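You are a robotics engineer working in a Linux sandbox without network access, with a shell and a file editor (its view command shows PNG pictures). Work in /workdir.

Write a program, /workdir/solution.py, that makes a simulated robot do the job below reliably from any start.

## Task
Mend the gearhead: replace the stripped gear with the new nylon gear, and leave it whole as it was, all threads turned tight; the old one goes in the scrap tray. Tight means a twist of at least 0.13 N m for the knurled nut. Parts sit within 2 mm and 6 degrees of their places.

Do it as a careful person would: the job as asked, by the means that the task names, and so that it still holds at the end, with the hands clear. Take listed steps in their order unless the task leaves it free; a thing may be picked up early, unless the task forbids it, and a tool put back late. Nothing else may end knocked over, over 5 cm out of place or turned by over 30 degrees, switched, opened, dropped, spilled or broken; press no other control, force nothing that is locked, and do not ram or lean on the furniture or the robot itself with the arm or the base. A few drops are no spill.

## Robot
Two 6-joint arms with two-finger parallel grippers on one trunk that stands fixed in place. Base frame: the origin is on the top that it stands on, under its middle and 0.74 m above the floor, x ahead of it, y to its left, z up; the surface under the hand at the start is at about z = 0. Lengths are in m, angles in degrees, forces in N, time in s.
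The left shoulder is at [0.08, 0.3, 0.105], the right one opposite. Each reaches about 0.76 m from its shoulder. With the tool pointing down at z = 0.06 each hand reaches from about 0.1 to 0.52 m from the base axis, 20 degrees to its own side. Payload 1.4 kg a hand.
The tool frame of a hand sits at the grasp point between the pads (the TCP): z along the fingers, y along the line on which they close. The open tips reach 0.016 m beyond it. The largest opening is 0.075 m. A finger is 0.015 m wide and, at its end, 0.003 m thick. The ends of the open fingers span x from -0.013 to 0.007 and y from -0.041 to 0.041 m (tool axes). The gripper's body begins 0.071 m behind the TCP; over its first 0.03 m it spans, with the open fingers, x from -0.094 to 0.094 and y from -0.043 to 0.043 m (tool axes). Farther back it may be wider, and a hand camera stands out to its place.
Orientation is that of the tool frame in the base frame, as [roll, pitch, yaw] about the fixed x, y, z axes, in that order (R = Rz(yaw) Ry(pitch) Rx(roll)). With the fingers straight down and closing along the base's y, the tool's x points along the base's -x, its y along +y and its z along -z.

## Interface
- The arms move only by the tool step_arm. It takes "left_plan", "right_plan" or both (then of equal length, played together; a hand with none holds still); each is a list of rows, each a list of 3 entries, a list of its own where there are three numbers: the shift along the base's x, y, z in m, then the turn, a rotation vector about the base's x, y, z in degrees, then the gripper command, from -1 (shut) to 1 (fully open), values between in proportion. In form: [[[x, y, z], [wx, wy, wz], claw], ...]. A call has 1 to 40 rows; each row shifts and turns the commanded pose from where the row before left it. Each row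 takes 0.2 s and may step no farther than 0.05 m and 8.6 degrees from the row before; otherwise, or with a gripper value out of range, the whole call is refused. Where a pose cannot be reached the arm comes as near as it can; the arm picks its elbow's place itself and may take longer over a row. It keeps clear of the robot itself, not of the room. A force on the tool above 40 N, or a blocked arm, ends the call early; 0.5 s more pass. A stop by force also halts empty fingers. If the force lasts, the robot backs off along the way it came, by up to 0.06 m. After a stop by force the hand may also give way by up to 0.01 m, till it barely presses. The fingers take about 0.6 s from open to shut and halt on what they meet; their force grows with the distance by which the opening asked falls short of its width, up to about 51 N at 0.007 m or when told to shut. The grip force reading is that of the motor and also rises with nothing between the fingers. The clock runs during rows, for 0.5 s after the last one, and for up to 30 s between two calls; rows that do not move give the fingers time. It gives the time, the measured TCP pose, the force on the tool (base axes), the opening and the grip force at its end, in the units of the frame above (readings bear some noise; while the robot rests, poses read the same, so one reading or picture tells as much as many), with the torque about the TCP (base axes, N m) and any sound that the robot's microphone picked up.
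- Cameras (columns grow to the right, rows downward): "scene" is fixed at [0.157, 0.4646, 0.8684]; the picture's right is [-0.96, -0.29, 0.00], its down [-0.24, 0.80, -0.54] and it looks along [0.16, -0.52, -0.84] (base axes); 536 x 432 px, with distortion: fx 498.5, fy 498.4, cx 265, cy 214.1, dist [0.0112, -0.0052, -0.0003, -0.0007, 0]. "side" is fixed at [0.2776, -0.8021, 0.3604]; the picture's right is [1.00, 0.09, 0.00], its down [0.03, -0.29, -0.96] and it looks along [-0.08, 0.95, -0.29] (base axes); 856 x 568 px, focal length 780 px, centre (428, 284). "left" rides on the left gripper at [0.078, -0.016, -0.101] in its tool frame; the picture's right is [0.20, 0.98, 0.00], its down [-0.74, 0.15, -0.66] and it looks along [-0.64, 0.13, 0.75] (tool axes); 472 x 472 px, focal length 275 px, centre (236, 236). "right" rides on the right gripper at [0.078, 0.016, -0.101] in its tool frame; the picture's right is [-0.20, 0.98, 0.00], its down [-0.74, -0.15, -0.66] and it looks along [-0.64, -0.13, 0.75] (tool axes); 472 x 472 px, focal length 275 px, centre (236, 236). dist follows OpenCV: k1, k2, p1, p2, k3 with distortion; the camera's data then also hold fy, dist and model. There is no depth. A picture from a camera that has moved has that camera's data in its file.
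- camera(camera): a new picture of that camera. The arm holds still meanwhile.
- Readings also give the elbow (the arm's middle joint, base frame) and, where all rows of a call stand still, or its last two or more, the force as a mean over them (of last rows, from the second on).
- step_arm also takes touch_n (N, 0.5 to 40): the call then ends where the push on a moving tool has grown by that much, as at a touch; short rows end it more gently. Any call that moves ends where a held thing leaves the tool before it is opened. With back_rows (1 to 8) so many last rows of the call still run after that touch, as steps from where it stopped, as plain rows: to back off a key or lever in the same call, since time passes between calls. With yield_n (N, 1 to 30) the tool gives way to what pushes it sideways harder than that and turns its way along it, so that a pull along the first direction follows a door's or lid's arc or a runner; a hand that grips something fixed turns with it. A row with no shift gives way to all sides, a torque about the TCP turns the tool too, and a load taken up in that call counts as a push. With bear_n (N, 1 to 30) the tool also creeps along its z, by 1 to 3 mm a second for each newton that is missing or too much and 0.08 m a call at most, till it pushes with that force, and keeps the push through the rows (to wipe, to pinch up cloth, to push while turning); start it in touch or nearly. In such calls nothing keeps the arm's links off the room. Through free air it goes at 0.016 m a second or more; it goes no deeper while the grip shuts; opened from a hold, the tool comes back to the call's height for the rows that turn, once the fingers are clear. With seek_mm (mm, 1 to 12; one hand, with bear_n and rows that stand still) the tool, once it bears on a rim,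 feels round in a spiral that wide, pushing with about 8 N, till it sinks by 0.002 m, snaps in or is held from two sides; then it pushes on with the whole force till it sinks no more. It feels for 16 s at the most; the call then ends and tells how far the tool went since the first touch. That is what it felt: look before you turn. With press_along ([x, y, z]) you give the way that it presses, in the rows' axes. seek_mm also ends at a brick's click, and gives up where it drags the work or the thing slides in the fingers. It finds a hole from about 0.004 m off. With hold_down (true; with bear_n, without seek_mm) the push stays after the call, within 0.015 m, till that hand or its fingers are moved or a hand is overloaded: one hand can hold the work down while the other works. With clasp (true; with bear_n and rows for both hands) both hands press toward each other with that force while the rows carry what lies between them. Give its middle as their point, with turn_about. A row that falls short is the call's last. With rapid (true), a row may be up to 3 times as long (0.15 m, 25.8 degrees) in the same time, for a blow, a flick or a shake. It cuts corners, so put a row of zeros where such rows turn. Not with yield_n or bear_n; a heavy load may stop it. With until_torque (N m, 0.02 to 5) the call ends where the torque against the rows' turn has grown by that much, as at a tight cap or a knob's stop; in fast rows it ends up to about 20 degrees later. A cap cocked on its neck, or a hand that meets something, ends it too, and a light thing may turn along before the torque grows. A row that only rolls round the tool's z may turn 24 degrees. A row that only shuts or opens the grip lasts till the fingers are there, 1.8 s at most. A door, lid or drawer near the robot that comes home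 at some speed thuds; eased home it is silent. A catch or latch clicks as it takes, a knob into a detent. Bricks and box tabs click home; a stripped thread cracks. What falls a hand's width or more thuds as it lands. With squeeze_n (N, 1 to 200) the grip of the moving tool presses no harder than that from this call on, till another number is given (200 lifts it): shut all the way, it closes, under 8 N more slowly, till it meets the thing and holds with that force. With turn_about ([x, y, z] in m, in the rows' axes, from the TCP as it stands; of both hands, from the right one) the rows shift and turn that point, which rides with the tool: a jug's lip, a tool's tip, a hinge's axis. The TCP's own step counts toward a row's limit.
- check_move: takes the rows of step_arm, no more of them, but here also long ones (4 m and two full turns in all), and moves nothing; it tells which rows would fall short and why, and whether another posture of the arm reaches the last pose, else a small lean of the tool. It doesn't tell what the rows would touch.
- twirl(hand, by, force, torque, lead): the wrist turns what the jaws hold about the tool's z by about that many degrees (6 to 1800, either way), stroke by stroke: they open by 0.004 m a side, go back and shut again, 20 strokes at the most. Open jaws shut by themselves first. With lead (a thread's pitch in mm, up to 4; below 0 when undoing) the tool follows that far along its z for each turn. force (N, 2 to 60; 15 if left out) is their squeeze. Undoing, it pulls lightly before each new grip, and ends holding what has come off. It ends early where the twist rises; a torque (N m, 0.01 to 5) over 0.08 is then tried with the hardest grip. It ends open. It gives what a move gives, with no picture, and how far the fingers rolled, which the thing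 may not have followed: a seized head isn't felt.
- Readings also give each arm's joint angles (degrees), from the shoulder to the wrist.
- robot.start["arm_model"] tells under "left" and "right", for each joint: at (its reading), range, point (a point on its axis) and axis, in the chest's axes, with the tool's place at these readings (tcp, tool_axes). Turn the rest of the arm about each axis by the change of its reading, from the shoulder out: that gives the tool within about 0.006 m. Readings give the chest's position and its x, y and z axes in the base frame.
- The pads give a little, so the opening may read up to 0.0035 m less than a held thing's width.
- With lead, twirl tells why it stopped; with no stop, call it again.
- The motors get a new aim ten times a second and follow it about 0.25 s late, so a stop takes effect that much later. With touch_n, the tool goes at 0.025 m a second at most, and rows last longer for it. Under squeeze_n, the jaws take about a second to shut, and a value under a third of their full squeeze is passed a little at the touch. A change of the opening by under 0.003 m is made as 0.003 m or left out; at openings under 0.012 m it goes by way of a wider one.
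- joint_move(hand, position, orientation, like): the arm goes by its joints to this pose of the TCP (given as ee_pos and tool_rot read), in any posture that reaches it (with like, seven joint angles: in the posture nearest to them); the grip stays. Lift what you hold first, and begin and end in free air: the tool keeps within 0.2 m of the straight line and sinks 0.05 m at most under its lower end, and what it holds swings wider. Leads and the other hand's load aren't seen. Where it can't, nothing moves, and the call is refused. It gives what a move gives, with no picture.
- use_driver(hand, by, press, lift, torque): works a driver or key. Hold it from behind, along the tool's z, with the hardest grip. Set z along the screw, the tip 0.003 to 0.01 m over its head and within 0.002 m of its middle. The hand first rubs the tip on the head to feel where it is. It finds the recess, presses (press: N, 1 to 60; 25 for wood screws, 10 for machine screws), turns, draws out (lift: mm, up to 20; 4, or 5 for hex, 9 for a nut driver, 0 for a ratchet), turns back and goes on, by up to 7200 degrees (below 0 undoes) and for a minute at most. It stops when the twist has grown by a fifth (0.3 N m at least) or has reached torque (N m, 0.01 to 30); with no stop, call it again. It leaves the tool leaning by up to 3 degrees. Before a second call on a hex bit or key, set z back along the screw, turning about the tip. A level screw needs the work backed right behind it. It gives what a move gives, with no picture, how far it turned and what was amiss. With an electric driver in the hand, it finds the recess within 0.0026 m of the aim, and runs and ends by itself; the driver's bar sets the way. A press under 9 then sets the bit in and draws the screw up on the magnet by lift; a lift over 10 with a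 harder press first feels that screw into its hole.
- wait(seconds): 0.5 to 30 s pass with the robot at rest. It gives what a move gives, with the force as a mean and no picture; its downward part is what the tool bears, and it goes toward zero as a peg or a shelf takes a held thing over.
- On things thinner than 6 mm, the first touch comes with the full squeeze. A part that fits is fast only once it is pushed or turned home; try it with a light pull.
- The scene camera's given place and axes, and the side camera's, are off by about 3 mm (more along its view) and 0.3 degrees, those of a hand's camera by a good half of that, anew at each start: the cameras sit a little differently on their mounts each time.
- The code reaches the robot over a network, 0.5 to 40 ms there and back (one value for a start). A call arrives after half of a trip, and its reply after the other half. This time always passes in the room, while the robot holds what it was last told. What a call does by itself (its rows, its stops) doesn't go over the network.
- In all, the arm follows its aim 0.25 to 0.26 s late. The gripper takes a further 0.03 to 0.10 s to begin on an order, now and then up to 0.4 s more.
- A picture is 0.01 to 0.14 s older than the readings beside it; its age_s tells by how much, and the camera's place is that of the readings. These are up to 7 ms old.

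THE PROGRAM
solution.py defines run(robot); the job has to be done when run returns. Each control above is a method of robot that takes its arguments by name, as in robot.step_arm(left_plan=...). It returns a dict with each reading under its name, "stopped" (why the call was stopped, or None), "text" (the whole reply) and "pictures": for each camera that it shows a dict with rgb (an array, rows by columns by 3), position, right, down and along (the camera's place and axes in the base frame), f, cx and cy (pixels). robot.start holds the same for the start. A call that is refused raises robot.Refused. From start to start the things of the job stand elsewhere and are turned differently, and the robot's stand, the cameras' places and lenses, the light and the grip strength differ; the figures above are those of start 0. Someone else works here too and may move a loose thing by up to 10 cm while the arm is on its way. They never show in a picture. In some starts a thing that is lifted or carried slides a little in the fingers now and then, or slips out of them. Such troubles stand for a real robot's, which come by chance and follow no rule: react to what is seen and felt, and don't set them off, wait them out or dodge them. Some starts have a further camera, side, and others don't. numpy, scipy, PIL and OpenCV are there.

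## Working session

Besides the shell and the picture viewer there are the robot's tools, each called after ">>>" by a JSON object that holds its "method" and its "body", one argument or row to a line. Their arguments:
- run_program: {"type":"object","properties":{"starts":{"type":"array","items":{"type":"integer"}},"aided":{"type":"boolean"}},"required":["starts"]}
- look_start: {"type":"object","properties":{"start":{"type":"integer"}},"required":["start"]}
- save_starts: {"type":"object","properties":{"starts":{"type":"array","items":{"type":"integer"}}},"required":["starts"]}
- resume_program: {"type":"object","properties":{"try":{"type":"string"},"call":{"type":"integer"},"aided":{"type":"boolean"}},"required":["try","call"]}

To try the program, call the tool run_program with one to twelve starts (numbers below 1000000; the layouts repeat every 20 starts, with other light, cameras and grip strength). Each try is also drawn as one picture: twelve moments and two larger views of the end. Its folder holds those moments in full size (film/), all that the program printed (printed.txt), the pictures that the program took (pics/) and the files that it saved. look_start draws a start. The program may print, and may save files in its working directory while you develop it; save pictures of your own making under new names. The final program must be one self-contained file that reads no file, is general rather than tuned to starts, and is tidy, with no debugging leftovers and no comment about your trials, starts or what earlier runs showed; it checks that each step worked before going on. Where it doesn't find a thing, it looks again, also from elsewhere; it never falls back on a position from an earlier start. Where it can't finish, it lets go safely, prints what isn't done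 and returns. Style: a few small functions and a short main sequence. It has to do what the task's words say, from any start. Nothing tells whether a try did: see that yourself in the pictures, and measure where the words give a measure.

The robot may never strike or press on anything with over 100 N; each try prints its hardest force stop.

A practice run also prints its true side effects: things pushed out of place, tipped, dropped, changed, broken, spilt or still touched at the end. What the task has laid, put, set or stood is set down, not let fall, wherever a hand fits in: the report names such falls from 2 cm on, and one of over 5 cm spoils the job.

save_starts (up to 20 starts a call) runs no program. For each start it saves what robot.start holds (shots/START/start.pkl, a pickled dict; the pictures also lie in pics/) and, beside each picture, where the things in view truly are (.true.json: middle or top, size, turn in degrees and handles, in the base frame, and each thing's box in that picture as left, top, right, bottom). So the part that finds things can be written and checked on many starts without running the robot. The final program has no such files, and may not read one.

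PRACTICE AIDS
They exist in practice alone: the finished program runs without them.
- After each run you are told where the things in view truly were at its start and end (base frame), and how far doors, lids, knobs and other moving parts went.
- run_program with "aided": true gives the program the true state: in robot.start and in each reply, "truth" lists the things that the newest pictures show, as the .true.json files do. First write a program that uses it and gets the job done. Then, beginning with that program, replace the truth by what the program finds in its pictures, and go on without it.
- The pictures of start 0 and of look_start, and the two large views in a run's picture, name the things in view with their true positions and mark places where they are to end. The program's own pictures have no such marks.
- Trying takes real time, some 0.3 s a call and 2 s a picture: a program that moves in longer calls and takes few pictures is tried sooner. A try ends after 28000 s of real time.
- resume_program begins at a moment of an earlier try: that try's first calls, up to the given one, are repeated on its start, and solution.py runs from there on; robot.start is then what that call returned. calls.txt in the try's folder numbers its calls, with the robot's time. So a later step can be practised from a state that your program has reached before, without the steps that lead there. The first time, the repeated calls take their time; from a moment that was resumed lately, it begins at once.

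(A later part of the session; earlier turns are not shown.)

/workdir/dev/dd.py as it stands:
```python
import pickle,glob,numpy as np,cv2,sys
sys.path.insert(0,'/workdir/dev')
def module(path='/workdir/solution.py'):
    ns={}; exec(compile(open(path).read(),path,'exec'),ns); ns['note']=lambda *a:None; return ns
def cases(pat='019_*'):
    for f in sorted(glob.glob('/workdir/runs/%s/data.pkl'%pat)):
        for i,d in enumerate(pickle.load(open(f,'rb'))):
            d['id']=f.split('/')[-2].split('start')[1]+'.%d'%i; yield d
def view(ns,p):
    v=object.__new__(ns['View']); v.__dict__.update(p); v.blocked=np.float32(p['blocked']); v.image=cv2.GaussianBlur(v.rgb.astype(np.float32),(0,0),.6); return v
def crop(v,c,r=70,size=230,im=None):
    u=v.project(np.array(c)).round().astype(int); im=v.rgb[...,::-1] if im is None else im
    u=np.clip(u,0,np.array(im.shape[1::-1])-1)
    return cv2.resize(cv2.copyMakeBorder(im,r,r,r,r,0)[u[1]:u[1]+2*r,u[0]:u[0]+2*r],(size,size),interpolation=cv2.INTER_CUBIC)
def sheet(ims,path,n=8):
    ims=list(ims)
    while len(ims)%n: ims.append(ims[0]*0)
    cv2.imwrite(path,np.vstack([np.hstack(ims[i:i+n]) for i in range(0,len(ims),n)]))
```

```bash
cd /workdir; cat dev/show.sh dev/ev.sh; for s in 155 144 147; do echo == $s; grep -n "MISHAP\|LIES\|pinch\|@@@\|TROUBLE\|STEP.*cover\|hunt" runs/027_start$s/log.txt | cut -c1-260 | head -50; done
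```

```text
#!/bin/bash
# show.sh run [from [to]] : compact log
awk -v a=${2:-0} -v b=${3:-99999} '/^[0-9]+ /{n=$1} n>=a&&n<=b' /workdir/runs/$1/log.txt | sed -E 's/knurled //g; s/ +/ /g; s/\[ /[/g; s/stopped in row.*//; s/gearhead //g' | cut -c1-${W:-170}
#!/bin/bash
# ev.sh run from-pattern : the events after a pattern
awk -v p="$2" '/^[0-9]+ /{n=$1} $0~p{f=1} f&&/MISHAP|TROUBLE|LIES|pinch|hunt|@@@|===== |# spot|# take|# set down|# (cover|output gear|nut|new gear|stripped gear) share|stopped in|out of reach|truth:.*('"${3:-xxx}"')/{print n": "$0}' /workdir/runs/$1/log.txt | sed -E 's/knurled //g; s/ +/ /g; s/\[ /[/g' | cut -c1-${W:-190}
== 155
524:  # MISHAP the cover has slipped from the fingers
557:  # LIES cover score 0.73 [313. -68.  31.] tilt 21 views 5
558:  # pinch inf
587:  # LIES cover score 0.81 [306. -69.  27.] tilt 3 views 5
588:  # pinch 7.36 [305.42 -67.73  54.28] [ 0.03 -0.03 -1.  ] 0.06 0.0
603:  # MISHAP the cover is not in the fingers
628:  # LIES cover score 0.80 [311. -67.  31.] tilt 22 views 5
629:  # pinch inf
651:  # LIES cover score 0.80 [306. -67.  28.] tilt 2 views 5
652:  # pinch 0.48 [307.46 -67.53  54.94] [-0.04  0.01 -1.  ] 0.06 0.0
668:  # MISHAP the cover is not in the fingers
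702:  # LIES cover score 0.80 [305. -67.  27.] tilt 9 views 5
703:  # pinch inf
725:  # LIES cover score 0.80 [308. -68.  27.] tilt 6 views 5
726:  # pinch 2.44 [305.37 -68.08  53.99] [ 0.1   0.01 -0.99] 0.06 0.0
742:  # MISHAP the cover is not in the fingers
776:  # LIES cover score 0.81 [307. -67.  26.] tilt 2 views 5
777:  # pinch 0.28 [306.87 -67.74  53.47] [ 0.01  0.04 -1.  ] 0.06 0.0
793:  # MISHAP the cover is not in the fingers
827:  # LIES cover score 0.80 [305. -66.  28.] tilt 11 views 5
828:  # pinch inf
859:  # LIES cover score 0.80 [307. -67.  27.] tilt 4 views 5
860:  # pinch 0.69 [308.91 -67.3   53.75] [-0.07  0.02 -1.  ] 0.06 0.0
874:  # MISHAP the cover is not in the fingers
875:  # TROUBLE the cover keeps going wrong
== 144
508:@@@@@ injected drop of cover
511:  # MISHAP the cover has slipped from the fingers
543:  # LIES cover score 1.05 [442. -28.  -0.] tilt 0 views 5
544:  # pinch 10.33 [442.51 -29.16  26.45] [-0.04  0.13 -0.99] 0.06 0.0
574:  # LIES cover score 1.13 [441. -27.  -0.] tilt 0 views 5
575:  # pinch 7.4 [441.6  -28.03  26.74] [-0.03  0.12 -0.99] 0.06 0.0
647:  # LIES cover score 1.08 [372. -98.   0.] tilt 0 views 5
648:  # pinch 0.3 [372.38 -98.31  27.25] [-0. -0. -1.] 0.06 0.0
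717:  # LIES cover score 1.07 [372. -95.   0.] tilt 0 views 5
718:  # pinch 0.3 [371.81 -94.8   27.35] [-0. -0. -1.] 0.06 0.0
780:  # LIES cover score 1.08 [373. -94.   0.] tilt 0 views 5
781:  # pinch 0.33 [372.67 -94.05  27.24] [ 0.01  0.   -1.  ] 0.06 0.0
850:  # LIES cover score 1.08 [372. -95.  -0.] tilt 0 views 5
851:  # pinch 0.3 [372.27 -95.14  26.75] [-0.  0. -1.] 0.06 0.0
917:  # LIES cover score 1.08 [371. -95.   1.] tilt 1 views 5
918:  # pinch 0.34 [371.66 -94.4   27.93] [-0.01 -0.01 -1.  ] 0.06 0.0
987:  # LIES cover score 1.08 [372. -95.   0.] tilt 0 views 5
988:  # pinch 0.31 [371.61 -95.25  27.37] [-0.  0. -1.] 0.06 0.0
1054:  # LIES cover score 1.07 [372. -95.   0.] tilt 0 views 5
1055:  # pinch 0.3 [371.78 -94.72  27.19] [ 0. -0. -1.] 0.06 0.0
1124:  # LIES cover score 1.08 [372. -95.   0.] tilt 0 views 5
1125:  # pinch 0.31 [372.15 -94.95  27.24] [-0. -0. -1.] 0.06 0.0
1186:  # LIES cover score 1.08 [373. -94.  -0.] tilt 0 views 5
1187:  # pinch 0.33 [372.44 -94.29  26.72] [ 0. -0. -1.] 0.06 0.0
1256:  # LIES cover score 1.08 [372. -96.  -0.] tilt 0 views 5
1257:  # pinch 0.3 [371.69 -96.42  26.98] [-0.  0. -1.] 0.06 0.0
1294:  # TROUBLE the cover cannot be picked up
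== 147
558:@@@@@ injected drop of output gear
561:  # MISHAP the output gear has slipped from the fingers
593:  # LIES output gear score 0.41 [200. -92.  25.] tilt 111 views 5
594:  # pinch 8.55 [ 185.55 -109.33   29.14] [ 0.27  0.41 -0.87] 0.04 52.5
623:  # LIES output gear score 0.28 [202. -94.  27.] tilt 111 views 5
624:  # pinch 4.64 [ 186.34 -108.09   32.6 ] [ 0.27  0.25 -0.93] 0.04 60.0
694:  # LIES output gear score 0.52 [222. -92.   5.] tilt 45 views 5
695:  # pinch 0.83 [ 229.63 -105.41   29.81] [-0.16  0.21 -0.96] 0.04 0.0
1087:@@@@@ injected drop of cover
1090:  # MISHAP the cover has slipped from the fingers
1129:  # LIES cover score 0.74 [ 352. -111.   22.] tilt 48 views 5
1130:  # pinch inf
1162:  # LIES cover score 0.79 [ 352. -111.   21.] tilt 45 views 5
1163:  # pinch inf
1194:  # LIES cover score 0.78 [ 352. -110.   21.] tilt 46 views 5
1195:  # pinch inf
1217:  # LIES cover score 0.78 [ 352. -110.   21.] tilt 46 views 5
1218:  # pinch inf
1249:  # LIES cover score 0.78 [ 353. -110.   23.] tilt 48 views 5
1250:  # pinch inf
1272:  # LIES cover score 0.78 [ 353. -110.   21.] tilt 46 views 5
1273:  # pinch inf
1294:  # LIES cover score 0.78 [ 352. -110.   23.] tilt 45 views 5
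1295:  # pinch inf
1327:  # LIES cover score 0.76 [ 357. -112.    5.] tilt 6 views 5
1328:  # pinch inf
1359:  # LIES cover score 0.77 [ 352. -110.   22.] tilt 44 views 5
1360:  # pinch inf
1382:  # LIES cover score 0.77 [ 352. -111.   23.] tilt 46 views 5
1383:  # pinch inf
1404:  # LIES cover score 0.78 [ 352. -110.   22.] tilt 47 views 5
1405:  # pinch inf
1437:  # LIES cover score 0.78 [ 352. -110.   22.] tilt 48 views 5
1438:  # pinch inf
1439:  # TROUBLE the cover cannot be picked up
```

View /workdir/runs/027_start155/film.png

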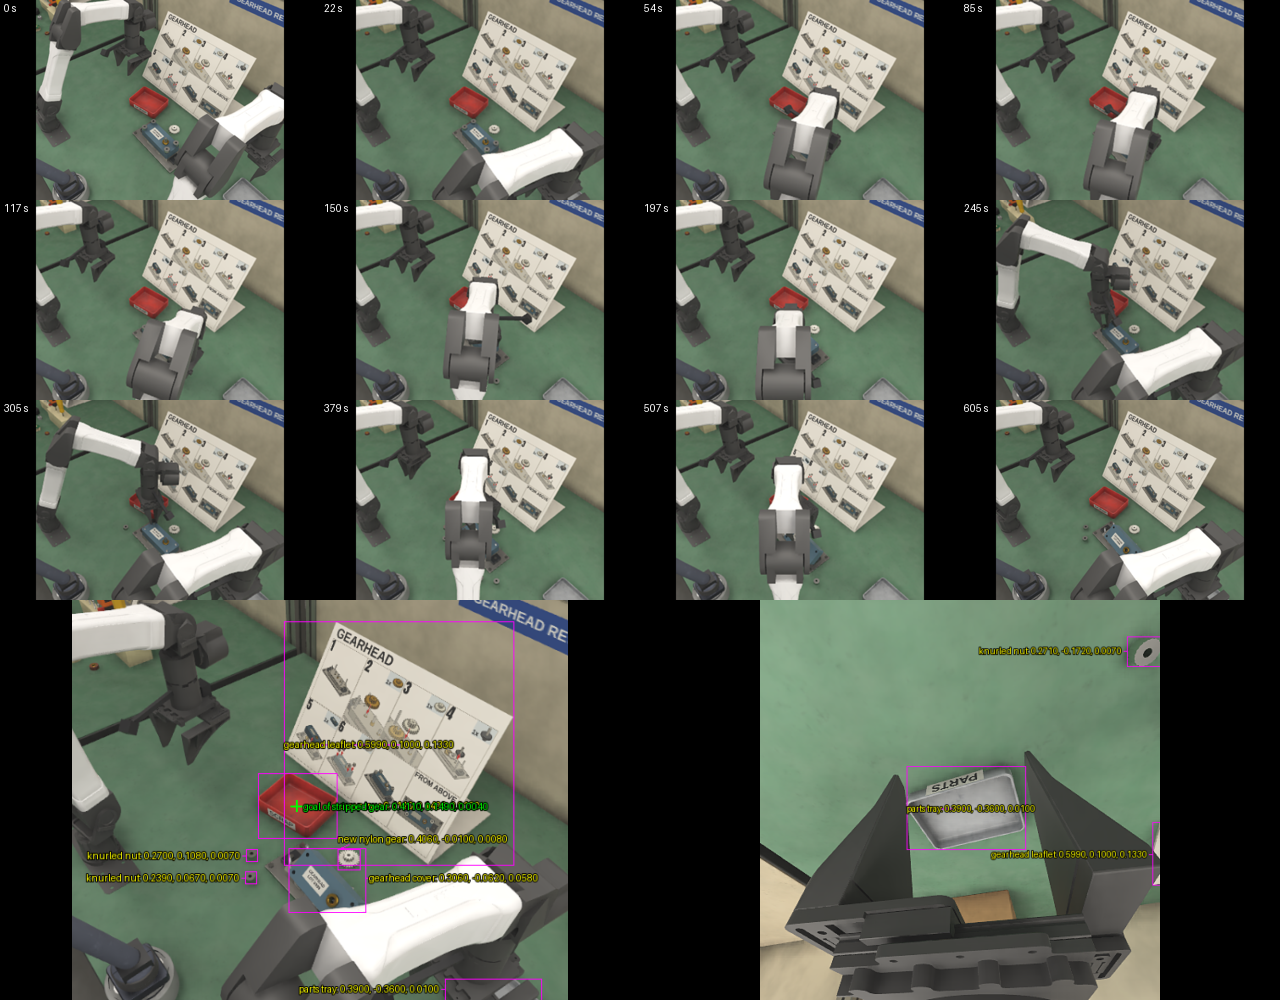

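```bash
cd /workdir; cat dev/devtools.py; bash dev/show.sh 027_start155 260 300 | head -120
```

```text
import pickle,time,os,sys,numpy as np,cv2
np.set_printoptions(precision=3,suppress=True,linewidth=200)
T0=time.time(); LOG=[None]; CNT=[0]; STEP=[-1]; QUIET=[False,False]
def load(run):
    out=[]
    with open('/workdir/runs/%s/trace.pkl'%run,'rb') as f:
        while True:
            try: out.append(pickle.load(f))
            except EOFError: return out
def log(*a):
    if any(QUIET): return
    if LOG[0] is None: LOG[0]=open('log.txt','a',buffering=1)
    print(*a,file=LOG[0])
def note(tag,view=None,fit=None,*more):
    if any(QUIET): return
    if tag=='STEP':
        STEP[0]+=1; checkpoint(view,'%02d'%STEP[0]); return log('=====',more[0].replace('_',' '),more[1])
    if tag=='LIES':
        part,T,score=more; ims=[]; log('  # LIES',part.name,'score %.2f'%score,(T[:3,3]*1000).round(),'tilt %.0f'%np.degrees(np.arccos(np.clip(T[2,2],-1,1))),'views',len(view))
        for v in view:
            im=v.rgb[...,::-1].copy()
            for b in part.bodies(T): cv2.polylines(im,[cv2.convexHull(np.int32(v.project(b)*8))],True,(0,0,255),1,cv2.LINE_AA,3)
            ims.append(im[:380])
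        os.makedirs('fits',exist_ok=True); cv2.imwrite('fits/%03d_lies.jpg'%CNT[0],np.hstack(ims)); return
    if fit is None: return log('  #',tag,*[np.round(v,2) if isinstance(v,(float,np.ndarray)) else v for v in (view if isinstance(view,tuple) else (view,))])
    log('  #',tag,'share %.2f n %d'%(fit.share,fit.count),np.round(fit.x*1000,1),*more)
    im=cv2.resize(view.rgb[...,::-1],None,fx=2,fy=2,interpolation=cv2.INTER_CUBIC).copy()
    for p,s,h in zip(fit.pixels,fit.seen,fit.hit):
        if s: cv2.circle(im,tuple(np.int32(np.clip((p+.5)*16,-1e5,1e5))),8,(0,0,255) if h else (255,0,255),-1,cv2.LINE_AA,3)
    os.makedirs('fits',exist_ok=True); cv2.imwrite('fits/%03d_%s.jpg'%(CNT[0],tag.replace(' ','_')),im[:720])
def brief(t):
    return ' | '.join('%s %s t%s y%s'%(x['name'][:14],(np.array(x['centre'])*1000).round().astype(int).tolist(),x['tilt'],int(x['yaw'])) for x in t if 'centre' in x and x['name'].split()[-1] in('nut','gear','cover'))
class Spy:
    def __init__(s,r,replay=None):
        s.r=r; s.start=r.start; s.Refused=r.Refused; s.f=open('trace.pkl','wb'); s.tr=None; s.old=[]
        if replay:
            s.old=load(replay[0])[:replay[1]+1]; s.start=s.old.pop(0)[2]; QUIET[0]=True
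        pickle.dump(('start',{},s.start),s.f); s.last=s.start
    def __getattr__(s,name):
        def f(**kw):
            t=time.time(); CNT[0]+=1
            if not s.old: QUIET[0]=False
            try:
                if s.old:
                    n,kw0,r=s.old.pop(0)
                    if n!=name: QUIET[0]=False; log('REPLAY MISMATCH',CNT[0],n,name); raise SystemExit('replay mismatch')
                    kw=kw0
                else: r=getattr(s.r,name)(**kw)
            except s.Refused as e: log(CNT[0],name,'REFUSED',e); raise
            s.last=r
            pickle.dump((name,kw,{k:v for k,v in r.items() if k!='text'}),s.f); s.f.flush()
            h=kw.get('hand') or ('left' if 'left_plan' in kw else 'right')
            o={k:(round(v,3) if isinstance(v,float) else v) for k,v in kw.items() if not k.endswith('plan')}
            if name=='camera': log(CNT[0],name,kw['camera'])
            else:
                pl=kw.get(h+'_plan'); d=''
                if pl: d='n%d d%s w%s g%.1f'%(len(pl),(np.sum([x[0] for x in pl],0)*1000).round(1),np.sum([x[1] for x in pl],0).round(1),(pl[-1][2]+1)*37.5)
                ex=[f'{k}: {v}' for k,v in r.items() if k not in ('text','truth','pictures','stopped','clock') and not k.startswith(('left_','right_','chest')) and 'joints allow' not in k]
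                o.pop('rapid',0)
                if 'clock' in r: log(CNT[0],name[:4],h[0],d,o or '','-> t%.0f/%.0f'%(r['clock'],time.time()-T0),(np.array(r[h+'_ee_pos'])*1000).round(1),'F',r.get(h+'_mean force',r[h+'_wrist_force']),'Mz',r[h+'_moment'][2],'o%.1f gf%.0f'%(r[h+'_opening']*1000,r[h+'_finger_force']),r['stopped'] or '',*ex)
                else: log(CNT[0],name,o,*ex)
            if r.get('truth'):
                b=set(brief(r['truth']).split(' | '))
                if s.tr is not None and b-s.tr: log('     truth:',' | '.join(sorted(b-s.tr)))
                s.tr=b
            return r
        return f
def save(name,obj): pickle.dump(obj,open(name+'.pkl','wb'))
ARM=('aim','jaws','error','spread','looked_at','fixes','mount','angles')
def checkpoint(job,name):
    st=dict(call=CNT[0],start=job.robot.start,frame=job.frame,bare=job.bench.bare,resting=[a.side for a in job.resting],
        arms={a.side:({k:getattr(a,k) for k in ARM},{k:v for k,v in a.reply.items() if k!='pictures'},None if a.load is None else job.parts.index(a.load)) for a in job.arms},
        parts=[(p.name,p.pose,p.fitted,p.hold,p.seat) for p in job.parts])
    pickle.dump(st,open('cp%s.pkl'%name,'wb')); log('=== checkpoint',name,'after call',CNT[0])
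def restore(Job,spy,path):
    st=pickle.load(open('/workdir/runs/'+path+'.pkl','rb')); spy.start=st['start']; CNT[0]=st['call']
    job=Job(spy); job.frame=st['frame']; job.bench.bare=st['bare']; job.lay_out()
    for p,(n,ps,f,h,seat) in zip(job.parts,st['parts']):
        assert p.name==n,(p.name,n); p.pose,p.fitted,p.hold=ps,f,h
        if seat is not None: p.seat=seat
    for a in job.arms:
        d,a.reply,l=st['arms'][a.side]; a.__dict__.update(d); a.load=None if l is None else job.parts[l]
        if a.side in st['resting']: job.resting.add(a)
        else: job.active=a
    return job
260 camera right
 # locate share 0.39 n 154 [-0.6 0.4 -0.1 -0.7 1.6 -0. ] 158
 # at [-7.05 -50.77 123.27]
 # search cover 0.02 0.22534773
 # search cover 0.13 0.69562536
 # cover share 0.18 n 28 [0.5 0.4 0. -0. 0.1 -2.1] [295.95 -62.641 0.041] 1.8815219423100276
261 step r n5 d[-1.3 19.5 0.6] w[0.2 -1.3 50.8] g75.0 -> t416/991 [311.3 -57.3 126.6] F [1.2, 1.1, -0.4] Mz -0.04 o74.8 gf0 
262 camera right
 truth: stripped gear [320, -29, 39] t0 y-92
 # locate share 0.45 n 153 [-0.5 0.8 -0.3 1.5 -0.3 -1.1] 155
 # at [-8.89 -32.66 124.69]
263 step r n5 d[0.5 -1.4 -0.4] w[-0.2 1.4 -50. ] g75.0 -> t417/994 [310.8 -57.5 127.7] F [-3.4, -2.5, -1.2] Mz 0.04 o74.8 gf0 
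264 camera right
 # locate share 0.40 n 151 [-0.2 0.6 -0.1 1.7 -1. -0.6] 156
 # at [-10.56 -29.6 126.02]
265 step r n5 d[-0.5 -1.3 0. ] w[-0.2 1.3 -50. ] g75.0 -> t419/998 [311.6 -58.7 127.7] F [-0.2, -0.4, 0.3] Mz 0.08 o74.8 gf0 
266 camera right
 # locate share 0.32 n 109 [-0. -0.1 -0.1 -1.1 0.8 0.2] 116
 # at [-9.4 -29.34 125.99]
267 step r n5 d[-1.1 -0.3 0.4] w[-0.1 1.2 -50. ] g75.0 -> t421/1001 [308.9 -59.1 125.8] F [-1.0, 0.5, 0.0] Mz 0.02 o74.8 gf0 
268 camera right
 # locate share 0.47 n 178 [0. 0.1 0.1 0.4 -0.2 -0.3] 178
 # at [-11.52 -29.98 123.9 ]
269 step r n5 d[-0.9 0.9 0.6] w[-0. 1.3 -50. ] g75.0 -> t422/1004 [308.3 -58.5 127. ] F [2.3, 3.1, 1.2] Mz 0.02 o74.8 gf0 
270 camera right
 # locate share 0.29 n 83 [-0.7 0.4 0. 0.2 0.9 1.5] 83
 # at [-11.17 -30.39 124.44]
 # LIES cover score 0.81 [306. -69. 27.] tilt 3 views 5
 # pinch 7.36 [305.42 -67.73 54.28] [0.03 -0.03 -1. ] 0.06 0.0
271 step r n10 d[0. 0.3 -1. ] w[-3.9 -3.2 147.4] g73.0 -> t428/1016 [309.1 -59.4 125.4] F [3.2, 2.9, 1.8] Mz -0.04 o74.8 gf0 
272 camera right
 # locate share 0.42 n 164 [-0.7 0. -0.1 -1.8 2.5 -2.1] 163
 # at [-11.38 -32.37 123.73]
273 step r n1 d[-1.1 0.2 -34.5] w[-0.2 0.1 0.3] g73.0 -> t429/1019 [308.4 -58.8 94.3] F [1.6, 1.5, 1.3] Mz 0.03 o74.8 gf0 
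274 camera right
 # locate share 0.32 n 126 [-0.4 0.3 -0.2 -0.2 0.6 -1.5] 132
 # at [-11.94 -33.02 92.82]
275 step r n3 d[-0.5 0.9 -34.5] w[-0.1 0. 0.3] g73.0 -> t430/1022 [307.1 -58.4 61. ] F [0.6, 0.1, 1.4] Mz 0.0 o74.8 gf0 
276 step r n1 d[0.6 0.4 -3.9] w[0. -0.1 -0.1] g73.0 -> t431/1023 [308.6 -57.7 57.7] F [0.6, -0.8, 0.9] Mz -0.01 o74.8 gf0 
277 step r n1 d[-0.2 -0.4 -1.5] w[0. -0.1 -0.2] g73.0 -> t432/1024 [307.8 -58.5 53.8] F [0.1, 0.7, 0.6] Mz 0.04 o74.8 gf0 
 # take [0.48 0.28 1.95]
278 step r n2 d[0. 0. 0.] w[0. 0. 0.] g0.0 -> t437/1037 [308.1 -58.3 54.3] F [1.04, 0.78, 1.65] Mz -0.29 o64.7 gf51 
 truth: brass gear [320, 0, 31] t1 y-86 | cover [305, -62, 60] t42 y-91 | output gear [318, -60, 51] t5 y-89
 # MISHAP the cover is not in the fingers
279 step r n1 d[0. 0. 0.] w[0. 0. 0.] g74.7 -> t438/1039 [308.3 -58.5 54. ] F [0.71, 1.05, 0.45] Mz -0.02 o74.8 gf0 
 truth: brass gear [320, 0, 31] t0 y-86 | cover [305, -62, 58] t42 y-91 | output gear [319, -60, 51] t4 y-90
280 step r n4 d[0.8 -1. 74.4] w[0.3 -0.1 -0.3] g74.7 -> t440/1040 [309.8 -59.2 126.2] F [-1.2, -1.5, -0.7] Mz 0.03 o74.8 gf0 
281 step r n5 d[0.9 0.5 0.4] w[2. 0.5 52.7] g75.0 -> t441/1042 [310.1 -58.8 126.4] F [1.3, 2.6, 1.1] Mz -0.03 o74.8 gf0 
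282 camera right
 truth: stripped gear [320, -30, 39] t0 y-93
 # locate share 0.41 n 138 [-0.2 0.7 -0.1 0.6 0.5 3.6] 154
 # at [-10.09 -34.17 124.49]
283 step r n5 d[0.5 -1.4 -0.4] w[-0.2 1.4 -50. ] g75.0 -> t443/1045 [308.7 -58.2 127.6] F [-2.3, -3.0, -2.0] Mz 0.05 o74.8 gf0 
284 camera right
 # locate share 0.36 n 137 [-0.1 0. 0. 1.6 -1.7 -4.9] 138
 # at [-12.59 -30.37 125.92]
285 step r n5 d[-0.5 -1.3 0. ] w[-0.2 1.3 -50. ] g75.0 -> t445/1048 [308.7 -60.1 127.9] F [-1.3, 0.2, 0.4] Mz -0.02 o74.8 gf0 
286 camera right
 # locate share 0.38 n 130 [-0.1 -0.1 0.1 -0.6 0.6 -0.5] 134
 # at [-12.22 -30.85 126.19]
287 step r n5 d[-1.1 -0.3 0.4] w[-0.1 1.2 -50. ] g75.0 -> t446/1051 [307.9 -60.8 126.4] F [2.6, 2.5, 2.3] Mz 0.03 o74.8 gf0 
288 camera right
 # locate share 0.46 n 175 [-0.1 -0. -0.1 -0.4 0.5 0.9] 176
 # at [-12.51 -31.68 124.5 ]
289 step r n5 d[-0.9 0.9 0.6] w[-0. 1.3 -50. ] g75.0 -> t448/1054 [306.6 -60.3 126.8] F [3.6, 3.3, 1.9] Mz 0.01 o74.8 gf0 
290 camera right
 # locate share 0.36 n 102 [-0.5 0.2 -0. -0. 0.9 1.4] 102
 # at [-12.95 -32.08 124.28]
 # LIES cover score 0.80 [311. -67. 31.] tilt 22 views 5
 # pinch inf
291 step r n3 d[-0.4 1.2 0. ] w[0. -0. 0.2] g75.0 -> t452/1064 [306.1 -59.7 126.5] F [0.8, 1.1, 0.3] Mz -0.03 o74.8 gf0 
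292 camera right
 # locate share 0.34 n 96 [-0. 0.2 -0. 0.2 0.2 -0.7] 96
 # at [-12.86 -32.02 123.98]
293 step r n5 d[0.9 -0.9 -0.6] w[0. -1.3 50. ] g75.0 -> t454/1068 [309.1 -60.5 127.1] F [-1.1, -1.0, -0.6] Mz -0.03 o74.8 gf0 
294 camera right
 # locate share 0.45 n 171 [-0.5 0.2 0.2 0. 1.3 0.7] 172
 # at [-9.39 -32.24 125.02]
295 step r n5 d[1.1 0.3 -0.4] w[0.1 -1.2 50. ] g75.0 -> t456/1071 [310. -60.7 127.7] F [2.1, 1.5, 1.6] Mz -0.02 o74.8 gf0 
296 camera right
 # locate share 0.33 n 112 [-0.5 0.2 0.1 -1.4 1.7 -2. ] 114
 # at [-9.73 -32.63 126.04]
297 step r n5 d[0.5 1.3 -0. ] w[0.2 -1.3 50. ] g75.0 -> t457/1074 [310.3 -59.2 126.1] F [0.6, 0.5, 0.0] Mz -0.02 o74.8 gf0 
298 camera right
 # locate share 0.35 n 137 [-0.5 0.6 -0.2 0.8 -0.3 -2.1] 144
 # at [-10.41 -33.09 124.64]
299 step r n5 d[-0.5 1.4 0.4] w[0.2 -1.4 50. ] g75.0 -> t459/1077 [309.9 -58.2 126.7] F [2.6, 2.9, 1.4] Mz -0.05 o74.8 gf0 
300 camera right
 truth: stripped gear [320, -30, 39] t0 y-93
 # locate share 0.38 n 130 [-0.5 0.6 -0.1 0.6 0.7 1.3] 149
 # at [-10.3 -33.57 124.78]
 # LIES cover score 0.80 [306. -67. 28.] tilt 2 views 5
 # pinch 0.48 [307.46 -67.53 54.94] [-0.04 0.01 -1. ] 0.06 0.0
```

```bash
cd /workdir; cat dev/dumplies.py dev/t13.py; ls runs/027_start155/fits | tail -40 | tr '\n' ' '
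```

```text
"""replays runs from a checkpoint and dumps every inspection and hunt picture with the truth"""
import sys,os,re,pickle,copy; sys.path.insert(0,'/workdir/dev')
import numpy as np,devtools
os.makedirs('/tmp/off',exist_ok=True); os.chdir('/tmp/off')
class End(BaseException): pass
for run in sys.argv[1:]:
    txt=open('/workdir/runs/%s/log.txt'%run).read(); tr=devtools.load(run); out=[]
    blocks=re.split(r'=== checkpoint (\d+) after call (\d+)',txt)
    for k in range(1,len(blocks),3):
        cp,call,body=blocks[k],int(blocks[k+1]),blocks[k+2]
        if 'LIES' not in body and '# hunt' not in body: continue
        ns={}; exec(compile(open('/workdir/runs/%s/solution.py'%run).read().split('# development only')[0],run,'exec'),ns)
        class R:
            class Refused(Exception): pass
            n=call; start=tr[0][2]; truth={}
            def __getattr__(s,name):
                def f(**kw):
                    R.n+=1
                    if R.n>=len(tr) or tr[R.n][0]!=name: raise End(R.n)
                    r=tr[R.n][2]
                    for x in r.get('truth') or []:
                        if 'centre' in x and x['name']!='knurled nut': R.truth[x['name']]=x
                    R.nuts=[x for x in r.get('truth') or [] if x['name']=='knurled nut'] or getattr(R,'nuts',[])
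                    return r
                return f
        def pack(v): return {k:(np.uint8(x) if k=='blocked' else x) for k,x in v.__dict__.items() if k!='image'}
        def state(part): return dict(run=run,call=R.n,frame=job.frame,bare=job.bench.bare.copy(),index=job.parts.index(part),name=part.name,
            parts=[(p.name,p.pose,p.fitted,p.seat) for p in job.parts],truth=dict(R.truth),nuts=R.nuts)
        def note(tag,view=None,fit=None,*more):
            if tag=='LIES': out.append(dict(state(more[0]),kind='lies',views=[pack(v) for v in view],found=more[1],score=more[2]))
        ns['note']=note
        lo=ns['Job'].lookouts
        def lookouts(self,part,near):
            for v in lo(self,part,near):
                out.append(dict(state(part),kind='hunt',views=[pack(v)],near=near)); yield v
        ns['Job'].lookouts=lookouts
        # the injected opening of the jaws is part of the recorded rows
        pl=ns['Arm'].play
        def play(self,rows,**o):
            if R.n+1<len(tr) and tr[R.n+1][0]=='step_arm':
                plan=tr[R.n+1][1].get(self.side+'_plan')
                if plan: rows=[(np.r_[a,np.radians(b)],(g+1)*.0375) for a,b,g in plan]
            return pl(self,rows,**o)
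        ns['Arm'].play=play
        job=devtools.restore(ns['Job'],R(),'%s/cp%s'%(run,cp))
        todo=[(job.take_off,p) for p in (*job.nuts,job.cover,job.output,job.old_gear)]+[(job.put_on,p) for p in (job.new_gear,job.output,job.cover,*job.nuts)]
        try: job.do(*todo[int(cp)]); e='ok'
        except (End,Exception) as x: e=repr(x)
        print(run,cp,e,len(out),flush=True)
    if out: pickle.dump(out,open('/workdir/dev/lies_%s.pkl'%run,'wb'))
"""finder and hunt on the dumped pictures"""
from dd import *
import time,devtools
ns=module(); globals().update({k:v for k,v in ns.items() if not k.startswith('__') and k not in('run','log','load','save')})
class Rb:
    class Refused(Exception): pass
NAMES={'cover':'gearhead cover','new gear':'new nylon gear'}
for f in sorted(glob.glob('/workdir/dev/lies_%s*.pkl'%sys.argv[1])):
    data=pickle.load(open(f,'rb')); r=Rb(); r.start=pickle.load(open('/workdir/runs/%s/trace.pkl'%data[0]['run'],'rb'))[2]
    for d in data[:int(sys.argv[3]) if sys.argv[3:] else 99]:
        if sys.argv[2] not in d['name']: continue
        job=Job(r); job.frame=d['frame']; job.bench.bare=d['bare'].copy(); job.lay_out()
        for p,(n,T,fi,s) in zip(job.parts,d['parts']): p.pose,p.fitted=T,fi
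        part=job.parts[d['index']]; views=[view(ns,p) for p in d['views']]
        ts=d['nuts'] if d['name']=='nut' else [d['truth'].get(NAMES.get(d['name'],d['name']))]
        def err(c): 
            t=min([t for t in ts if t],key=lambda t:norm(t['centre']-c),default=None)
            return ('err %.0f/%d'%(norm((t['centre']-c))*1000,t['tilt'])) if t else '?'
        mid=[0,0,part.kind.hull[:,2].max()/2]
        if d['kind']=='hunt':
            v=views[0].without(TRUNK+[a.base for a in job.arms])
            if part.kind.round: v=job.bench.confine(v.without(job.hulls(part)))
            s,T=job.search(v,part,d['near'],.3)
            print(d['run'],d['call'],d['name'],'HUNT %.2f'%s,err(apply(T,mid)) if s else ''); continue
        s,T=Silhouettes(part.kind,[(v,job.evidence(v,part)) for v in views],job.bench,job.hulls(part)).find(part.pose[:3,3])
        o=d['found']
        print(d['run'],d['call'],d['name'],'centre',err(part.pose[:3,3]),'| old %.2f %s t%d | new %.2f %s t%d'%(d['score'],err(apply(o,mid)),np.arccos(o[2,2])/DEG,s,err(apply(T,mid)),np.arccos(T[2,2])/DEG),(T[:3,3]*1000).round(),flush=True)
321_locate.jpg 323_locate.jpg 325_lies.jpg 325_locate.jpg 327_locate.jpg 329_locate.jpg 331_locate.jpg 333_locate.jpg 335_lies.jpg 335_locate.jpg 337_locate.jpg 339_locate.jpg 349_cover.jpg 349_locate.jpg 352_locate.jpg 354_locate.jpg 356_locate.jpg 358_locate.jpg 360_lies.jpg 360_locate.jpg 362_locate.jpg 364_locate.jpg 374_cover.jpg 374_locate.jpg 377_locate.jpg 379_locate.jpg 381_locate.jpg 383_locate.jpg 385_lies.jpg 385_locate.jpg 388_cover.jpg 388_locate.jpg 391_locate.jpg 393_locate.jpg 395_locate.jpg 397_locate.jpg 399_lies.jpg 399_locate.jpg 401_locate.jpg 403_locate.jpg 
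```

```bash
cd /workdir; cat dev/dd.py; python3 - <<'E'
import cv2,numpy as np
ims=[cv2.imread(f) for f in ('runs/027_start155/fits/270_lies.jpg',)]
import glob
ims+=[cv2.imread(sorted(glob.glob('runs/027_start147/fits/*lies.jpg'))[4]),cv2.imread(sorted(glob.glob('runs/027_start144/fits/*lies.jpg'))[2]),cv2.imread(sorted(glob.glob('runs/027_start148/fits/*lies.jpg'))[0])]
ims=[cv2.resize(i,(1900,306)) for i in ims]
cv2.imwrite('pics/z6.png',np.vstack(ims))
E
grep -n "truth.*cover" runs/027_start155/log.txt | cut -c1-220 | head -12; echo; grep -n "truth.*cover" runs/027_start147/log.txt | cut -c1-220 | tail -5; echo;  grep -n "truth.*cover" runs/027_start144/log.txt | cut -c1-220 | head -12; for s in 143 149 150 153 154; do echo $s;  bash dev/ev.sh 027_start$s "injected drop of cover" cover | head -14; done
```

```text
import pickle,glob,numpy as np,cv2,sys
sys.path.insert(0,'/workdir/dev')
def module(path='/workdir/solution.py'):
    ns={}; exec(compile(open(path).read(),path,'exec'),ns); ns['note']=lambda *a:None; return ns
def cases(pat='019_*'):
    for f in sorted(glob.glob('/workdir/runs/%s/data.pkl'%pat)):
        for i,d in enumerate(pickle.load(open(f,'rb'))):
            d['id']=f.split('/')[-2].split('start')[1]+'.%d'%i; yield d
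def view(ns,p):
    v=object.__new__(ns['View']); v.__dict__.update(p); v.blocked=np.float32(p['blocked']); v.image=cv2.GaussianBlur(v.rgb.astype(np.float32),(0,0),.6); return v
def crop(v,c,r=70,size=230,im=None):
    u=v.project(np.array(c)).round().astype(int); im=v.rgb[...,::-1] if im is None else im
    u=np.clip(u,0,np.array(im.shape[1::-1])-1)
    return cv2.resize(cv2.copyMakeBorder(im,r,r,r,r,0)[u[1]:u[1]+2*r,u[0]:u[0]+2*r],(size,size),interpolation=cv2.INTER_CUBIC)
def sheet(ims,path,n=8):
    ims=list(ims)
    while len(ims)%n: ims.append(ims[0]*0)
    cv2.imwrite(path,np.vstack([np.hstack(ims[i:i+n]) for i in range(0,len(ims),n)]))
520:     truth: gearhead cover [320, -30, 77] t1 y-90
523:     truth: gearhead cover [304, -62, 59] t41 y-89 | output gear [319, -60, 51] t4 y-90
602:     truth: brass gear [320, 0, 31] t1 y-86 | gearhead cover [305, -62, 60] t42 y-91 | output gear [318, -60, 51] t5 y-89
605:     truth: brass gear [320, 0, 31] t0 y-86 | gearhead cover [305, -62, 58] t42 y-91 | output gear [319, -60, 51] t4 y-90
667:     truth: brass gear [320, 0, 31] t1 y-86 | gearhead cover [305, -62, 59] t42 y-91
741:     truth: brass gear [320, 0, 31] t1 y-86 | gearhead cover [305, -62, 59] t42 y-92 | output gear [319, -60, 51] t4 y-90
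744:     truth: brass gear [320, 0, 31] t0 y-86 | gearhead cover [305, -62, 58] t42 y-91 | output gear [319, -60, 51] t3 y-90
792:     truth: brass gear [320, 0, 31] t2 y-86 | gearhead cover [305, -62, 59] t42 y-92
795:     truth: brass gear [320, 0, 31] t0 y-86 | gearhead cover [305, -62, 58] t42 y-92
873:     truth: brass gear [320, -1, 31] t2 y-86 | gearhead cover [306, -62, 59] t42 y-93
877:     truth: brass gear [320, 0, 31] t0 y-86 | gearhead cover [306, -62, 58] t42 y-92

530:     truth: gearhead cover [422, -196, 18] t1 y-90
532:     truth: gearhead cover [421, -195, 17] t0 y-90
536:     truth: gearhead cover [422, -195, 17] t0 y-90
1083:     truth: gearhead cover [421, -195, 17] t0 y-90
1089:     truth: gearhead cover [365, -112, 38] t48 y-114 | new nylon gear [320, -79, 39] t0 y78 | output gear [321, -110, 51] t3 y57

506:     truth: gearhead cover [271, 21, 76] t1 y-90
510:     truth: gearhead cover [440, -31, 17] t177 y-75
513:     truth: gearhead cover [439, -31, 16] t177 y-75
591:     truth: gearhead cover [441, -30, 16] t177 y-75
594:     truth: gearhead cover [443, -28, 36] t177 y-75
597:     truth: gearhead cover [370, -97, 41] t176 y-91
603:     truth: gearhead cover [371, -100, 25] t177 y-91
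605:     truth: gearhead cover [371, -101, 21] t177 y-91
607:     truth: gearhead cover [372, -100, 21] t177 y-91
609:     truth: gearhead cover [373, -100, 20] t177 y-91
611:     truth: gearhead cover [373, -100, 17] t177 y-91
613:     truth: gearhead cover [373, -100, 16] t177 y-91
143
464: @@@@@ injected drop of cover
465: truth: gearhead cover [125, -93, 17] t0 y-91
465: # MISHAP the cover has slipped from the fingers
469: # cover share 1.00 n 158 [-0.5 -0.3 -0.1 0.2 -0. -11.6] [129.059 -94.104 -0.125] -0.6646666264876692
471: # cover share 1.00 n 158 [0.3 0.7 0.1 0.3 0.3 -13. ] [129.091 -94.319 0.07 ] -0.7468544692098489
474: # take [0.2 0.77 -0.06]
477: truth: gearhead cover [215, -131, 108] t0 y-90
479: truth: gearhead cover [221, -132, 84] t0 y-90
480: truth: gearhead cover [222, -131, 80] t0 y-90
481: truth: gearhead cover [220, -130, 79] t0 y-90
483: truth: gearhead cover [219, -129, 78] t0 y-90
488: truth: gearhead cover [220, -130, 78] t0 y-90
490: truth: gearhead cover [221, -130, 79] t0 y-90
493: truth: gearhead cover [220, -131, 79] t0 y-90
149
235: @@@@@ injected drop of cover
236: truth: gearhead cover [312, -78, 73] t24 y-90 | output gear [319, -110, 51] t2 y-90
236: # MISHAP the cover has slipped from the fingers
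241: # cover share 0.18 n 28 [-0.5 0.2 -0. -0.1 -0.1 1.4] [298.513 -165.441 -0.029] 26.079593004638088
252: # LIES cover score 0.75 [314. -81. 43.] tilt 3 views 5
252: # pinch 0.54 [314.97 -81.58 70.43] [-0.05 0.01 -1. ] 0.06 0.0
254: # cover share 0.17 n 24 [0.2 0.6 0.1 0.2 -0.1 1.2] [292.246 -8.072 0.084] 153.06699164295784
264: # LIES cover score 0.76 [310. -80. 48.] tilt 11 views 5
264: # pinch 1.49 [315.18 -79.93 74.49] [-0.2 -0.02 -0.98] 0.06 0.0
272: # take [0.51 -0.4 0.57]
273: truth: gearhead cover [312, -78, 73] t23 y-90 | output gear [319, -110, 51] t1 y-90
275: truth: gearhead cover [318, -74, 109] t22 y-90 | output gear [320, -110, 51] t0 y-90
276: truth: gearhead cover [117, -82, 58] t13 y-90
277: # spot [116. -80. 0.] 0 525
150
520: @@@@@ injected drop of cover
521: truth: gearhead cover [365, -106, 17] t0 y-89
521: # MISHAP the cover has slipped from the fingers
525: # cover share 1.00 n 158 [-0.1 -0.2 0.2 0.2 -0.1 10.6] [359.413 -108.332 0.187] 0.6097189880864086
527: # cover share 1.00 n 158 [0.3 0.3 0.1 0.1 0. 11.6] [359.424 -108.352 0.136] 0.6670272025057581
530: # take [0.41 -0.79 -0.63]
533: truth: gearhead cover [271, 18, 106] t0 y-90
535: truth: gearhead cover [270, 18, 85] t1 y-90
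536: truth: gearhead cover [270, 19, 78] t1 y-90
537: truth: gearhead cover [270, 20, 77] t0 y-90
539: truth: gearhead cover [270, 20, 76] t0 y-90
540: truth: gearhead cover [270, 21, 77] t0 y-90
542: truth: gearhead cover [270, 21, 78] t0 y-90
545: truth: gearhead cover [270, 19, 80] t1 y-90
153
236: @@@@@ injected drop of cover
237: truth: gearhead cover [166, -105, 17] t0 y-95
237: # MISHAP the cover has slipped from the fingers
241: # cover share 0.99 n 157 [-0.1 -0.6 -0.2 0.3 -0. -17.9] [169.165 -111.94 -0.194] -5.0249977830151025
243: # cover share 1.00 n 158 [-0.5 -0.2 0.1 0.9 0. -2.7] [169.213 -111.652 0.114] -5.155396725033008
246: # take [0.52 0.09 -0.3 ]
247: truth: gearhead cover [165, -105, 17] t0 y-95
249: truth: gearhead cover [167, -97, 48] t0 y-91
250: # spot [172. -104. -0.] 0 525
251: truth: gearhead cover [166, -98, 27] t0 y-90
252: truth: gearhead cover [166, -96, 24] t0 y-90
253: truth: gearhead cover [167, -97, 21] t0 y-89
254: truth: gearhead cover [167, -97, 18] t0 y-89
255: truth: gearhead cover [167, -97, 17] t0 y-89
154
554: @@@@@ injected drop of cover
555: truth: gearhead cover [182, -108, 21] t4 y-116
555: # MISHAP the cover has slipped from the fingers
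556: truth: gearhead cover [182, -108, 20] t4 y-115
560: # cover share 0.67 n 96 [-0.6 0.8 0.2 -0.3 -0.3 -4.3] [172.603 -108.182 0.175] -24.246518227568682
571: # LIES cover score 0.84 [174. -107. 1.] tilt 2 views 5
571: # pinch 0.26 [171.96 -109.11 28.2 ] [0.09 0.14 -0.99] 0.06 0.0
573: # cover share 0.44 n 70 [-0.3 0.4 0.1 -0.1 -0. 13.5] [173.17 -106.83 0.097] -24.228867061622957
573: # cover share 0.46 n 72 [0.5 0.5 0.1 0.1 -0. 10.6] [174.38 -104.059 0.112] -24.391237472413007
583: # LIES cover score 0.78 [175. -107. 3.] tilt 4 views 5
583: # pinch 0.43 [172.41 -108.54 30.25] [0.11 0.11 -0.99] 0.06 0.0
589: # take [0.12 0.91 0.4 ]
592: truth: gearhead cover [181, -109, 60] t3 y-115
593: truth: gearhead cover [163, -97, 50] t0 y-90
```

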